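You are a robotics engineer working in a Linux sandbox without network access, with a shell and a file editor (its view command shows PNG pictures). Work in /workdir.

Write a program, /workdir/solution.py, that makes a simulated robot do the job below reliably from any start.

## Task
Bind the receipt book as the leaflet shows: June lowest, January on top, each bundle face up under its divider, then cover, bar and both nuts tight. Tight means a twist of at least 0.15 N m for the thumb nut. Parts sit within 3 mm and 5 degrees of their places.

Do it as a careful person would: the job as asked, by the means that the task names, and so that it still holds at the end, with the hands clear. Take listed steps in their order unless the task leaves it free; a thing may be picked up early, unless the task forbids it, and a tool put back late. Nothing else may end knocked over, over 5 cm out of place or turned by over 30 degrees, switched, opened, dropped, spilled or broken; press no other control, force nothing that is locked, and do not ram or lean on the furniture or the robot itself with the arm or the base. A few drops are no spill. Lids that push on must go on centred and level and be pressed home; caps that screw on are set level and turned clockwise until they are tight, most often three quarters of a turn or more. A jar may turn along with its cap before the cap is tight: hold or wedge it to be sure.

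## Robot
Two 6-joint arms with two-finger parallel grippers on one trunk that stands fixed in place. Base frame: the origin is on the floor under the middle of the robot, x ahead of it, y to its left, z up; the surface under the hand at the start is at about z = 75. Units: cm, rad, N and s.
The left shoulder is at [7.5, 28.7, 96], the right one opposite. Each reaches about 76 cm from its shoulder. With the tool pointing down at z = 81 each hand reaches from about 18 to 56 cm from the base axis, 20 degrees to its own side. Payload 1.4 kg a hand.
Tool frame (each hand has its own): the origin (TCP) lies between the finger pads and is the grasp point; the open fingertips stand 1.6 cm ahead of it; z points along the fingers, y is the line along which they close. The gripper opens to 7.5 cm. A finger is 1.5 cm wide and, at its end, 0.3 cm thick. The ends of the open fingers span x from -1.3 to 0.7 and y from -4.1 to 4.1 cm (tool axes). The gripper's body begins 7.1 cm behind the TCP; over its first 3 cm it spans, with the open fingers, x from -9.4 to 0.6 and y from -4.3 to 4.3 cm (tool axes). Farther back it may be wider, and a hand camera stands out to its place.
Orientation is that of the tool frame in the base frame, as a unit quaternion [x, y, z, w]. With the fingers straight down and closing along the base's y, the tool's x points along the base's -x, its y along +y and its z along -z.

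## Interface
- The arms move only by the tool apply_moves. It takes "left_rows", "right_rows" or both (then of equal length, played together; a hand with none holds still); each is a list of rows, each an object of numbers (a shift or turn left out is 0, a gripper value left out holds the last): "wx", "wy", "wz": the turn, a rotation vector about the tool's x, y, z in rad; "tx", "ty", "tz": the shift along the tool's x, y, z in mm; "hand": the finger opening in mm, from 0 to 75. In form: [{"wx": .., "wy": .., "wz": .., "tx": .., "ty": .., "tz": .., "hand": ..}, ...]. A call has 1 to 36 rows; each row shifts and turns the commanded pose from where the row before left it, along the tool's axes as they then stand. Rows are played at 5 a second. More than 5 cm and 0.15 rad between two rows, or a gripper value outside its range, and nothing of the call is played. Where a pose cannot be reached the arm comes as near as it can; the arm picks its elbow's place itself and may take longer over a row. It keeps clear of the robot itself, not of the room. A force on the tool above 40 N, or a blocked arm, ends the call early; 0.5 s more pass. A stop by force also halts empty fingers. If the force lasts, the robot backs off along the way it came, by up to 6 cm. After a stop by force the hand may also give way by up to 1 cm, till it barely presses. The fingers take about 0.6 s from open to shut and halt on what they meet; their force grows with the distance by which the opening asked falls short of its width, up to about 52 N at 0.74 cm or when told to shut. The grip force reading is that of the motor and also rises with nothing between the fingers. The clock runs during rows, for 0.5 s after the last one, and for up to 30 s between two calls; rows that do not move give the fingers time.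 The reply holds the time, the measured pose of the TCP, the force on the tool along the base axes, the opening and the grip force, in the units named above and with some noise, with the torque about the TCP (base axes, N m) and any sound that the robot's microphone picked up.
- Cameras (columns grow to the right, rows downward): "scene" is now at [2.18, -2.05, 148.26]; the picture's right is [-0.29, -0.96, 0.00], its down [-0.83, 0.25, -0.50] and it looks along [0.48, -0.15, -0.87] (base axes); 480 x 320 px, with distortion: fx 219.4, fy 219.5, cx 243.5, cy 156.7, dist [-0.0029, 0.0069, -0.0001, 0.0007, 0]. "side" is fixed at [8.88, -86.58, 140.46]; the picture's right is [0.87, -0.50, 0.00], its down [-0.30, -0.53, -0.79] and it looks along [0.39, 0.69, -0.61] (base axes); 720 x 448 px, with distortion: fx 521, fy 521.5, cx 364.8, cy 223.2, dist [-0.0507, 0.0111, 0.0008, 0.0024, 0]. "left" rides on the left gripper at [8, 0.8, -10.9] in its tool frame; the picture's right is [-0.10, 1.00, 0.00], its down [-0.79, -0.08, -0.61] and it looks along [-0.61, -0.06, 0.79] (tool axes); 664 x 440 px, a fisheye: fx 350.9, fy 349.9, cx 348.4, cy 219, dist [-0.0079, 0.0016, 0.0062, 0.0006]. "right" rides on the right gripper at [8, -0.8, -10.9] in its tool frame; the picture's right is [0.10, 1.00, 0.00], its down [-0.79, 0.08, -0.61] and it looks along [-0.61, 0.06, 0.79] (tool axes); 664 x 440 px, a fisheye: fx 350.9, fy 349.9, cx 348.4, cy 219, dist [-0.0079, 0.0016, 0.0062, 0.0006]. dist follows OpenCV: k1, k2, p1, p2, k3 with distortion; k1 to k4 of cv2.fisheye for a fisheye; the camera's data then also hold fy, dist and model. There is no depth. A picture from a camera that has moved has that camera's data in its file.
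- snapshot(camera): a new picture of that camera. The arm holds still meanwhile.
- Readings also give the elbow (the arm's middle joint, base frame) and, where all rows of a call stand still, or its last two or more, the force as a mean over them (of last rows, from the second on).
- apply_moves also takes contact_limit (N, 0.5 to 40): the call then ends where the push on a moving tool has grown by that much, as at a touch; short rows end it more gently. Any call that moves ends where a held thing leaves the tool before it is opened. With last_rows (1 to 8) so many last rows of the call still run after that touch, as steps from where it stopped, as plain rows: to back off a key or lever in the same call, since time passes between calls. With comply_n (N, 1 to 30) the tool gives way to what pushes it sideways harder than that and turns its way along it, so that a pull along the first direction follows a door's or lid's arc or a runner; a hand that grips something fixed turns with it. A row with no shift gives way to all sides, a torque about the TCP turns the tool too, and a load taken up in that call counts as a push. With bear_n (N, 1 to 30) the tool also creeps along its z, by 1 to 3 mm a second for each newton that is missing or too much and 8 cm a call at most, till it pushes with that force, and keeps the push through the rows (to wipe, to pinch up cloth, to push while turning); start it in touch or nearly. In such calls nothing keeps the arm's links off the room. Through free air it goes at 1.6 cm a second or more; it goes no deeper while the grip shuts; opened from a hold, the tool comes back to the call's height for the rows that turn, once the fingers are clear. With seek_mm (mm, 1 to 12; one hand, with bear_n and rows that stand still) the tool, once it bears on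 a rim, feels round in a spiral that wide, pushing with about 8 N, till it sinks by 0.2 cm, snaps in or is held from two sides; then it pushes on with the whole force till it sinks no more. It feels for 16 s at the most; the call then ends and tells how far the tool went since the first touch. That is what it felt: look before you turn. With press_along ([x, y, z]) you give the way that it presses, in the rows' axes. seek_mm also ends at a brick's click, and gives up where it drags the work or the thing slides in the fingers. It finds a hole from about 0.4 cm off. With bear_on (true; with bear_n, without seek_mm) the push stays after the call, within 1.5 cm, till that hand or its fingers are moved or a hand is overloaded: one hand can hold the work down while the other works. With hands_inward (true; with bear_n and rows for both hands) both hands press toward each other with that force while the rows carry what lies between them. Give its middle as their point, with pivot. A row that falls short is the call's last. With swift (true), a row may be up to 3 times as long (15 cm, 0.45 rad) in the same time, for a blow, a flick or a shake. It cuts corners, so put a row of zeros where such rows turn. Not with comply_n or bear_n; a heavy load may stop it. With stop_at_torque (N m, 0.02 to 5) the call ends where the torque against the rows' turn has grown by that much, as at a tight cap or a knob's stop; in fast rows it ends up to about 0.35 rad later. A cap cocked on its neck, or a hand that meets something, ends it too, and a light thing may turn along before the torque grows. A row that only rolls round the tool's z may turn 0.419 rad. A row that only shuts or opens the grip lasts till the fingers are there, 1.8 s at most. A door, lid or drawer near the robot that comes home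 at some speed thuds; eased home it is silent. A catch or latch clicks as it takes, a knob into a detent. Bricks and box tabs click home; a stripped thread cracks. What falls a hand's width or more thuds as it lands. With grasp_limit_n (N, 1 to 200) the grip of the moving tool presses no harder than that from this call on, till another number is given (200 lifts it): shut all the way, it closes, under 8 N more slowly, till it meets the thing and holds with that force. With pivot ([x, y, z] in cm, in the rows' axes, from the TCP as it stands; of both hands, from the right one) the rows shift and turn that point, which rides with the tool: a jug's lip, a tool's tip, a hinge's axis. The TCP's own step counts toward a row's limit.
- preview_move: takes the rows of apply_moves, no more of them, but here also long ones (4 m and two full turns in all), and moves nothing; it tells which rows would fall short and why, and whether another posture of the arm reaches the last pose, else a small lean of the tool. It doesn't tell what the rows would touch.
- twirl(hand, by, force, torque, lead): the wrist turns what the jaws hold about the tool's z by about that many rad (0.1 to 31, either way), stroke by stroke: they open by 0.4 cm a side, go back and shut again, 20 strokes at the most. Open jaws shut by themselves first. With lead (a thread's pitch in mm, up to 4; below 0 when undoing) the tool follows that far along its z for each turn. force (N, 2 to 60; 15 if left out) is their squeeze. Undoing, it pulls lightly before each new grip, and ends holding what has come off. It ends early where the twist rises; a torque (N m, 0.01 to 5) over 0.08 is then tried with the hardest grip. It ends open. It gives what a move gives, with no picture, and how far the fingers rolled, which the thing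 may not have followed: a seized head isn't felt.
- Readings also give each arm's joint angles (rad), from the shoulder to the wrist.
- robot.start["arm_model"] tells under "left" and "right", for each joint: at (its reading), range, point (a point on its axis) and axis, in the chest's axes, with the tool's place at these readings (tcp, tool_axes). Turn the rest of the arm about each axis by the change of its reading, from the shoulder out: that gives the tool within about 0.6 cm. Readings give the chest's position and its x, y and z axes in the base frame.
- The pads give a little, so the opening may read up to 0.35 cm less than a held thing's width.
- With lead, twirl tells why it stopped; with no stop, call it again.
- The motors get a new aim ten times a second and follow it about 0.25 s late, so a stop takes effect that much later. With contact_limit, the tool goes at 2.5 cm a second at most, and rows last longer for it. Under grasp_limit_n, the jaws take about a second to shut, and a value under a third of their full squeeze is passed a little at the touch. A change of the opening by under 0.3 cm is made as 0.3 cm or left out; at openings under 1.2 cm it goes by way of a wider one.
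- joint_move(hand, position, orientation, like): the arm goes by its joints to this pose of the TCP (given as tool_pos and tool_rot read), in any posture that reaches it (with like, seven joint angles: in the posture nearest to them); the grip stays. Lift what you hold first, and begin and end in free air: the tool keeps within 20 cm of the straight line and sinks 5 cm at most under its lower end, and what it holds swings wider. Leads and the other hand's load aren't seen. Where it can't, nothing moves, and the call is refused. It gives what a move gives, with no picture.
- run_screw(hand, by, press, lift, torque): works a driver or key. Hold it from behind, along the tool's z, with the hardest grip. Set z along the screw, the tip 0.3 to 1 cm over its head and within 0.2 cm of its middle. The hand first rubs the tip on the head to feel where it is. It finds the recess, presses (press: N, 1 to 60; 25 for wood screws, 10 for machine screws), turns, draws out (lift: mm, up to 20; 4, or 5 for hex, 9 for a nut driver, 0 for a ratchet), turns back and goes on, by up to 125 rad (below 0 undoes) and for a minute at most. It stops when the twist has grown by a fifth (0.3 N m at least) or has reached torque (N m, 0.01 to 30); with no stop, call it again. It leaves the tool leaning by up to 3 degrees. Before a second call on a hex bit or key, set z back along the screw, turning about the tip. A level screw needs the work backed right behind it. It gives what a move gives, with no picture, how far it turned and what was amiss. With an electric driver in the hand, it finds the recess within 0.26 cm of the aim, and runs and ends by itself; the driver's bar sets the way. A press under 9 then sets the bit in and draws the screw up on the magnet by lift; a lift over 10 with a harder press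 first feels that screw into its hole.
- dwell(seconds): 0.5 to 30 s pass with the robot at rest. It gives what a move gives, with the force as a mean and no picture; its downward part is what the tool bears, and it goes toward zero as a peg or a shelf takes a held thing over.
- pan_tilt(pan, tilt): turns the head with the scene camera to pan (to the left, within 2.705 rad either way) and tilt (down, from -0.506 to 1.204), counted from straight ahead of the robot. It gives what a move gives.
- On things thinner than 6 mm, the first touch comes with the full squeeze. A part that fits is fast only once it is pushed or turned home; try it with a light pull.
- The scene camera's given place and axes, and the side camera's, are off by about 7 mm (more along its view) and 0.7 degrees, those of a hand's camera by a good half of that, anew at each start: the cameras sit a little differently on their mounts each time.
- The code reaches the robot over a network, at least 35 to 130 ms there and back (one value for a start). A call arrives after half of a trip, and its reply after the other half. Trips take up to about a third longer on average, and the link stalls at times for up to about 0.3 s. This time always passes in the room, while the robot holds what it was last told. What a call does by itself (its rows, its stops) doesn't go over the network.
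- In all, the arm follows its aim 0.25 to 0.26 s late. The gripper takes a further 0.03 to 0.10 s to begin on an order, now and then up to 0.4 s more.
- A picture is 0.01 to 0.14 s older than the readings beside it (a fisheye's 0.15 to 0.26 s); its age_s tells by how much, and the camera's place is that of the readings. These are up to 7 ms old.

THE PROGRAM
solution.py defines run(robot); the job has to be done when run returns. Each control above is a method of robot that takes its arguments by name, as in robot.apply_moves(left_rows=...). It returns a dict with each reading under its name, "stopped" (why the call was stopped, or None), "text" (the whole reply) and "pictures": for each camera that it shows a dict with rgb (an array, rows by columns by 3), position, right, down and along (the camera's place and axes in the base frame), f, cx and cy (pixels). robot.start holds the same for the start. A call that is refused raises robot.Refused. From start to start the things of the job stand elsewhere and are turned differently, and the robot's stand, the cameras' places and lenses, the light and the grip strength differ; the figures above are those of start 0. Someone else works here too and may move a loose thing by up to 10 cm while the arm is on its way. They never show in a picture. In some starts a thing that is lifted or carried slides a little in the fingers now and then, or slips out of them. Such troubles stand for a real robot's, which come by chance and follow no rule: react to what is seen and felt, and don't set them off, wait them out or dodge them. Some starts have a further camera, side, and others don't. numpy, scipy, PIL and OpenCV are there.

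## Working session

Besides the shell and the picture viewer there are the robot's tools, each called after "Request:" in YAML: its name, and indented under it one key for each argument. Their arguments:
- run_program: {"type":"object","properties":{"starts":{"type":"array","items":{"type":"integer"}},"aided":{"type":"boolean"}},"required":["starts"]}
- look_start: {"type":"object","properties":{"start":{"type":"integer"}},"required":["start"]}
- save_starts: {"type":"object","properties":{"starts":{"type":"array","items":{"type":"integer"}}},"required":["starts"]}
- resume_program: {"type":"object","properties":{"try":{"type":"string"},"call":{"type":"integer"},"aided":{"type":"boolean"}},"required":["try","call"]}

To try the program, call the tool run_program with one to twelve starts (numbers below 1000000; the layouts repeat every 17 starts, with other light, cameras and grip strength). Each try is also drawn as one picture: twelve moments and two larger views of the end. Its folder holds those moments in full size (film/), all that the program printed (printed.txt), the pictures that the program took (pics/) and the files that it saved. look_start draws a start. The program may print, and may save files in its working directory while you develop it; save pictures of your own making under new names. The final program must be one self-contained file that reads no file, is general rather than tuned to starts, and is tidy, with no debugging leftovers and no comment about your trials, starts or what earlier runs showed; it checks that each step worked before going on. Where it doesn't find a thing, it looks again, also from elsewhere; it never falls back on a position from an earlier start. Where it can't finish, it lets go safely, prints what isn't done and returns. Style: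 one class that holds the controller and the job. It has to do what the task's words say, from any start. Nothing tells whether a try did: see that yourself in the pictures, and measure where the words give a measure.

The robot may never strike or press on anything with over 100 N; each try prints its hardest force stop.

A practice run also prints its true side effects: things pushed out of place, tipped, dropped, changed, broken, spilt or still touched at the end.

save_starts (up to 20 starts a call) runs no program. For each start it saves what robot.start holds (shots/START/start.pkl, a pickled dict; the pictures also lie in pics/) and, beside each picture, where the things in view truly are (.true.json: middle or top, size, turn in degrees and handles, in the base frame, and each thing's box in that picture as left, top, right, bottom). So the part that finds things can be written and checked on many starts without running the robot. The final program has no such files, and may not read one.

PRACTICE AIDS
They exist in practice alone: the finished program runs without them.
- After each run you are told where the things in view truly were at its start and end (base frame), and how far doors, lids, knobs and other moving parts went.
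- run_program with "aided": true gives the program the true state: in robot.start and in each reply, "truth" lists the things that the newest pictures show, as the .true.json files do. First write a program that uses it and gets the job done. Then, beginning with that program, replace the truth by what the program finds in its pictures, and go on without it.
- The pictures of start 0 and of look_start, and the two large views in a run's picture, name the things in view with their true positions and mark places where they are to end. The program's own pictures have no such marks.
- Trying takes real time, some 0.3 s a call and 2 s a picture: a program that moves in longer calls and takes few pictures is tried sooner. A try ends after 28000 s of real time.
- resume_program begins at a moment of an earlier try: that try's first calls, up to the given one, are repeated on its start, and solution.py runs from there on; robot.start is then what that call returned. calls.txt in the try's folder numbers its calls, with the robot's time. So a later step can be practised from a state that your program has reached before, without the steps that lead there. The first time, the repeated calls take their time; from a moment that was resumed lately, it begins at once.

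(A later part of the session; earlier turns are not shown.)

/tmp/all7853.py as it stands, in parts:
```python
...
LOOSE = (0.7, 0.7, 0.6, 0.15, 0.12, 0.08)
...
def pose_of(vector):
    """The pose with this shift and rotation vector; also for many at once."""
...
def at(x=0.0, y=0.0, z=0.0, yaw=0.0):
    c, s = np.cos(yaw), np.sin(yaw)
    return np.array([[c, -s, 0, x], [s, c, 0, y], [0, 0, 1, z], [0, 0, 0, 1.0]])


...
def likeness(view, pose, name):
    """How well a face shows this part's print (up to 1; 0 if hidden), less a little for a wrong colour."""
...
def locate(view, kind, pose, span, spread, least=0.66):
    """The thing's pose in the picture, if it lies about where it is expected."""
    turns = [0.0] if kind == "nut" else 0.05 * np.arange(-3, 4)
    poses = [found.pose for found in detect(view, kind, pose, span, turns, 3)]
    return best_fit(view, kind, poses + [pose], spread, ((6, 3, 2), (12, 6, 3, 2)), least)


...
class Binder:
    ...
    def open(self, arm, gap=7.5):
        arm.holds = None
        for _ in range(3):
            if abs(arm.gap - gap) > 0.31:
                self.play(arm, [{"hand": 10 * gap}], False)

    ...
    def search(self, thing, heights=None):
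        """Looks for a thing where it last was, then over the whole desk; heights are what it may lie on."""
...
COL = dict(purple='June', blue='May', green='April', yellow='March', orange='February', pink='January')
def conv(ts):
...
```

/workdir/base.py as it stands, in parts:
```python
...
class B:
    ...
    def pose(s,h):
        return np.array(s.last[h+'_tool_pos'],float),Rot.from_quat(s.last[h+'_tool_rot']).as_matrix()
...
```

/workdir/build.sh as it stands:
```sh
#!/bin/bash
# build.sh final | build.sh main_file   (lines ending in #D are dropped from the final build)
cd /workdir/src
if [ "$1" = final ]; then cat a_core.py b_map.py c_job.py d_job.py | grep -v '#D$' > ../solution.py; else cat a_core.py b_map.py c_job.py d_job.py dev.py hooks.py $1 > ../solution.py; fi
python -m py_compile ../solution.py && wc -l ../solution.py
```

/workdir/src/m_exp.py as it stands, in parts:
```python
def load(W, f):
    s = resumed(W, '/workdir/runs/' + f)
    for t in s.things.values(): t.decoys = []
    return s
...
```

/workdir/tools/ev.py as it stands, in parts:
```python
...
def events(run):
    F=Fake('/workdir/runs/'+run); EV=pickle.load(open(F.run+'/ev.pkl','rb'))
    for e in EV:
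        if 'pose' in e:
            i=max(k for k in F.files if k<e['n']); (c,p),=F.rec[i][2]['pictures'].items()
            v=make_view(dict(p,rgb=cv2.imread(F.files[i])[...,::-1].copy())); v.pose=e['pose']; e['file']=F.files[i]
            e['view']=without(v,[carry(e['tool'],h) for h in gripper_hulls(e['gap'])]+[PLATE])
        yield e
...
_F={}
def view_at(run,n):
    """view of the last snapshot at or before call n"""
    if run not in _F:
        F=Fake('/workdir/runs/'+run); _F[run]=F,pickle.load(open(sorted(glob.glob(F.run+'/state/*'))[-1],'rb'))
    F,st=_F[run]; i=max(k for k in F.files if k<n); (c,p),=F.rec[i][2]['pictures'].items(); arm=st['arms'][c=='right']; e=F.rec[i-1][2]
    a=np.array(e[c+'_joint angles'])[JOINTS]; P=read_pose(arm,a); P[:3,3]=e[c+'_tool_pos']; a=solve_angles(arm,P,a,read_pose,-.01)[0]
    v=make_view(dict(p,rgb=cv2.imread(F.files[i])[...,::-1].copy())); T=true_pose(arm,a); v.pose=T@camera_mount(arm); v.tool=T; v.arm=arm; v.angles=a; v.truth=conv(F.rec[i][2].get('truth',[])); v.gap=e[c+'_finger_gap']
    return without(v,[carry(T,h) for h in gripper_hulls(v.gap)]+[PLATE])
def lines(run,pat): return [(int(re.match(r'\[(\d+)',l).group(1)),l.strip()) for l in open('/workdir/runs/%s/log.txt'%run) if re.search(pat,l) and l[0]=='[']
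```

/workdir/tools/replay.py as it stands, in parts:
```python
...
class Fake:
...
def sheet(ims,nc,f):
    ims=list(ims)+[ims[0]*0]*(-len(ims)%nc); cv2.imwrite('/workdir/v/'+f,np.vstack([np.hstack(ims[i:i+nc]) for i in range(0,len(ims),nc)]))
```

```bash
cd /workdir/tools && cat > x8.py <<'E'
from ev import *
ims=[]
for run,after in (('0',74),('0',1221),('1',282),('1',988),('1',1150),('11',196),('16',73),('16',809),('16',457),('2',698),('39',418),('43',612),('58',157),('8',523),('13',456),('3',499)):
    r='020_start'+run; F=Fake('/workdir/runs/'+r)
    ns=[n for n,l in lines(r,'inspect True') if after<n<after+45]
    n=ns[0] if ns else min(k for k in F.files if k>after)+1
    im=cv2.resize(view_at(r,n).rgb[:330,:,::-1],None,fx=.5,fy=.5,interpolation=cv2.INTER_AREA); cv2.putText(im,'%s:%d'%(run,n),(2,14),0,.5,(0,255,255),2); ims.append(im)
sheet(ims,4,'a.png')
E
python x8.py; cd ../runs; awk -F'[][ ]' '$2>282 && $2<600' 020_start1/log.txt | grep -v "shallow\|hover\|down\|TROUBLE" | cut -c1-95 | head -32
```

```text
[297 385]    searched April divider 536.0,-426.0,764.6mm 10.2,-0.3,-0.9deg
[297 385] == April divider right lean 12 
[300 392]    book right top q 0.87 w 0.71 posts q 0.85 w 0.70 top-in-book -0.6,-0.0,32.7mm -0.2
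[303 396]    inspect True -1.1,0.5,1.1mm 0.2,-0.0,-0.1deg
[310 408]    shut 0.0 43.1
[325 432]    searched April divider 532.1,-427.2,770.2mm 6.7,0.6,-0.4deg
[325 432] == April divider right lean 12 
[328 439]    book right top q 0.92 w 0.83 posts q 0.90 w 0.85 top-in-book -0.7,-0.6,32.8mm 0.1,
[334 445]    inspect True 3.2,2.1,-4.6mm 4.0,-0.7,-0.4deg
[341 457]    felt 16.7,0.7,0.7mm -0.2,167.6,0.1deg [ 0.4 -0.4  3.2]
[403 533]    shut 0.0 43.9
[412 546]    searched April divider 508.2,-452.1,771.6mm 7.8,1.1,-5.7deg
[412 546] == April divider right lean 12 
[415 553]    book right top q 0.85 w 0.64 posts q 0.90 w 0.90 top-in-book -0.3,0.1,32.4mm -0.1,
[418 557]    inspect True 4.1,-0.6,-5.3mm 3.6,-1.8,0.2deg
[425 569]    shut 0.0 0.6
[431 576]    searched April divider 512.6,-451.0,766.2mm 10.6,-0.6,-5.7deg
[431 576] == April divider right lean 12 
[434 584]    book right top q 0.85 w 0.64 posts q 0.95 w 0.90 top-in-book -0.7,-0.4,32.9mm -0.2
[437 587]    inspect True 0.4,-0.4,-0.2mm 0.4,-0.2,0.0deg
[444 598]    felt 28.9,1.7,0.3mm -0.1,168.1,0.1deg [ 0.4 -1.   3.9]
[506 674]    shut 0.08 0.0
[515 687]    searched April divider 486.6,-473.3,765.4mm 11.1,-1.8,-10.4deg
[515 687] == April divider right lean 12 
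[518 695]    book right top q 0.85 w 0.64 posts q 0.85 w 0.75 top-in-book -0.6,-0.0,32.5mm -0.2
[521 699]    inspect True -0.2,-0.2,1.0mm -0.6,0.7,0.8deg
[528 712]    shut 0.0 41.5
[534 719]    searched April divider 486.0,-475.8,765.8mm 10.2,-0.9,-9.7deg
[534 719] == April divider right lean 12 
[537 726]    book right top q 0.87 w 0.75 posts q 0.85 w 0.80 top-in-book -0.6,-0.0,32.7mm -0.1
[540 730]    inspect True -0.2,-0.6,0.4mm 0.6,-0.4,-0.1deg
[547 741]    felt 14.4,1.0,0.2mm 0.1,168.1,0.1deg [-1.   0.9  2.8]
```

View /workdir/v/a.png

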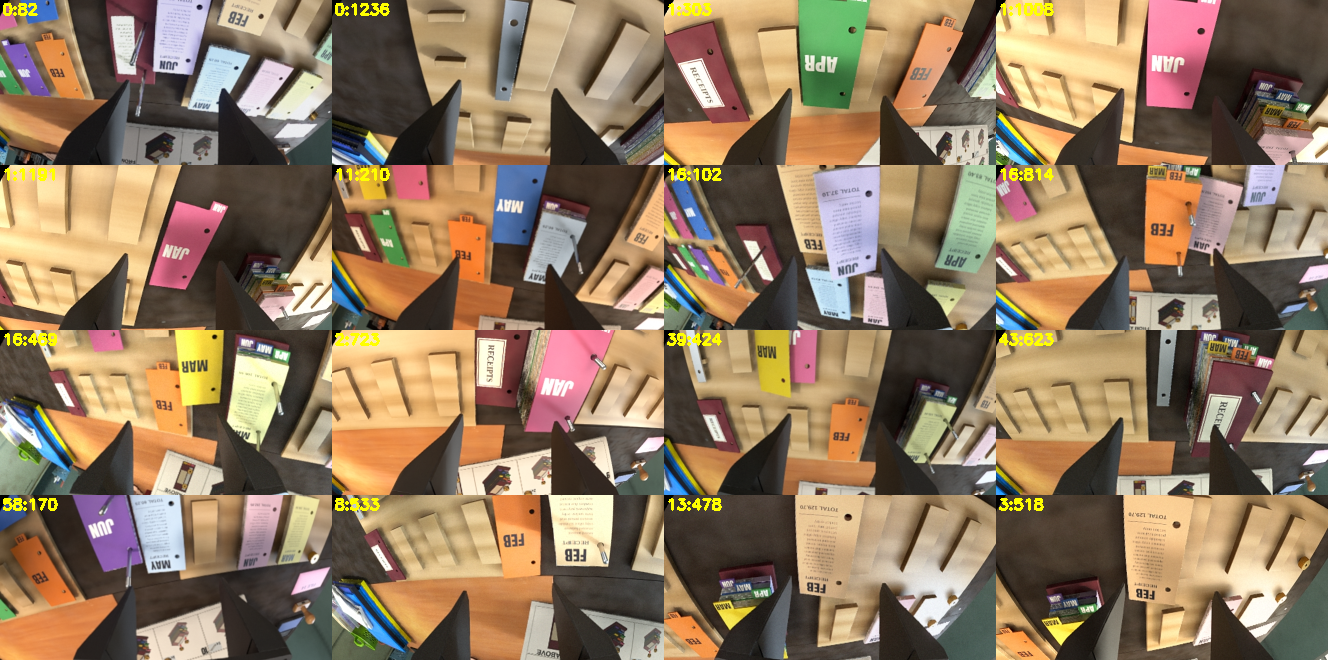

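```bash
cd /workdir/tools && cp -r ../src ../bak/src_ctx7c
cat > x9.py <<'E'
from ev import *
for r in sorted(glob.glob('/workdir/runs/01[89]_*')):
    rec=pickle.load(open(r+'/rec.pkl','rb'))[1]; run=os.path.basename(r)
    f=[]
    for n,l in lines(run,'hover|shut'):
        k0=n-1 if 'hover' in l else n-3
        for k,kw,e in rec[k0-4:k0+1]:
            if k=='apply_moves': f.append(norm(e[('left' if 'left_rows' in kw else 'right')+'_force']))
    if f: print(run[4:],np.percentile(f,[50,99,100]).round(1),end='; ')
print()
from multiprocessing import Pool
def one(a):
    run,n,name=a; v=view_at(run,n); F=_F[run][0]
    col=[c for c,m in COL.items() if m in name][0]
    q=[q for q in F.rec[n-1][2]['truth'] if col in q['name'] and 'bundle' in q['name']]
    if not q: return None
    q=q[0]; st=pickle.load(open(sorted(glob.glob(F.run+'/state/*'))[0],'rb')); Gg=st['things']['board'].pose@inv(conv(F.start['truth'])['board'])
    out=[]
    for s in (1,-1):
        P=Gg@at(*q['centre'],np.radians(q['yaw']+90))@pose_of([0,0,0,s*np.radians(q['tilt']),0,0])@at(z=.45)
        f=locate(v,'bundle',P,1.5,LOOSE,0.3)
        if f: out.append('%d q%.2f s%.2f w%.2f like %.2f'%(s,f.quality,f.seen,f.worst,likeness(v,f.pose,name)))
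    return '%s %d cam %s %s'%(name,n,(v.pose[:3,3]-P[:3,3]).round(),out) if out else None
run='020_start16'; F=Fake('/workdir/runs/'+run)
jobs=[(run,k+1,'June bundle') for k in sorted(F.files) if 73<k<110]+[(run,k+1,'January bundle') for k in sorted(F.files) if 809<k<845]
for r in Pool(2).map(one,jobs):
    if r: print(r)
E
python x9.py; awk -F'[][ ]' '$2>=73 && $2<230' ../runs/020_start16/log.txt | cut -c1-110
```

```text
start34 [1.1 3.8 3.9]; start35 [1.1 3.4 3.9]; start38 [1.  3.4 3.7]; start39 [0.9 2.9 3.2]; start41 [0.9 2.4 3. ]; start42 [1.  3.1 4. ]; start43 [1.  3.5 3.5]; start46 [1.  4.  4.4]; start47 [1.1 3.2 3.8]; start48 [1.  3.4 4. ]; start49 [1.1 2.9 4.1]; start50 [1.  3.4 3.4]; start36 [1.2 3.3 3.5]; start37 [1.2 3.5 4.4]; start40 [1.  3.9 4.3]; start44 [1.  3.8 4.3]; start45 [1.1 4.  4.3]; start51 [1.1 3.9 4.1]; start52 [1.2 4.2 4.4]; start56 [1.1 3.4 4. ]; start59 [1.  3.7 4.2]; start67 [1.2 4.  4.4]; start68 [1.1 4.  4.3]; 
[73 113] DROP June bundle 4 hand [-7.04 11.02 11.92] true [([36.5, 19.0, 77.6], -88.0, 28)]
[73 113] TROUBLE injected
[96 149]    searched June bundle 366.0,194.4,778.8mm -16.4,1.8,2.0deg
[96 149] == June bundle left lean 12 
[99 156]    book left top q 0.94 w 0.81 posts q 0.82 w 0.65 top-in-book -0.0,-0.1,-1.8mm 0.0,-0.5,-0.2deg | 46
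[102 159]    inspect True 1.8,-0.7,2.3mm -11.8,-2.1,-0.3deg
[109 171]    shut 0.0 0.0
[109 171] TROUBLE the fingers missed the June bundle
[228 400] FAILED June bundle the June bundle was not found
[228 400] == June divider right lean 20 multiprocessing.pool.RemoteTraceback: 
"""
Traceback (most recent call last):
  File "/workdir/tools/x9.py", line 13, in one
    run,n,name=a; v=view_at(run,n); F=_F[run][0]
                                      ^^
NameError: name '_F' is not defined. Did you mean: 'F'?
"""

The above exception was the direct cause of the following exception:

Traceback (most recent call last):
  File "/workdir/tools/x9.py", line 26, in <module>
    for r in Pool(2).map(one,jobs):
             ~~~~~~~~~~~^^^^^^^^^^
NameError: name '_F' is not defined
```

```bash
cd /workdir && ls && cat build.sh && wc -l src/*
```

```text
__pycache__
bak
base.py
build.sh
kin.py
pics
runs
shots
solution.py
src
start0
tools
v
#!/bin/bash
# build.sh final | build.sh main_file   (lines ending in #D are dropped from the final build)
cd /workdir/src
if [ "$1" = final ]; then cat a_core.py b_map.py c_job.py d_job.py | grep -v '#D$' > ../solution.py; else cat a_core.py b_map.py c_job.py d_job.py dev.py hooks.py $1 > ../solution.py; fi
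python -m py_compile ../solution.py && wc -l ../solution.py
  595 src/a_core.py
  105 src/b_map.py
  214 src/c_job.py
  528 src/d_job.py
   73 src/dev.py
   35 src/hooks.py
   37 src/m_drop.py
   40 src/m_exp.py
    5 src/m_exp2.py
   25 src/m_id.py
   32 src/m_nut.py
    2 src/m_stack.py
   14 src/m_strip.py
    2 src/m_survey.py
 1707 total
```

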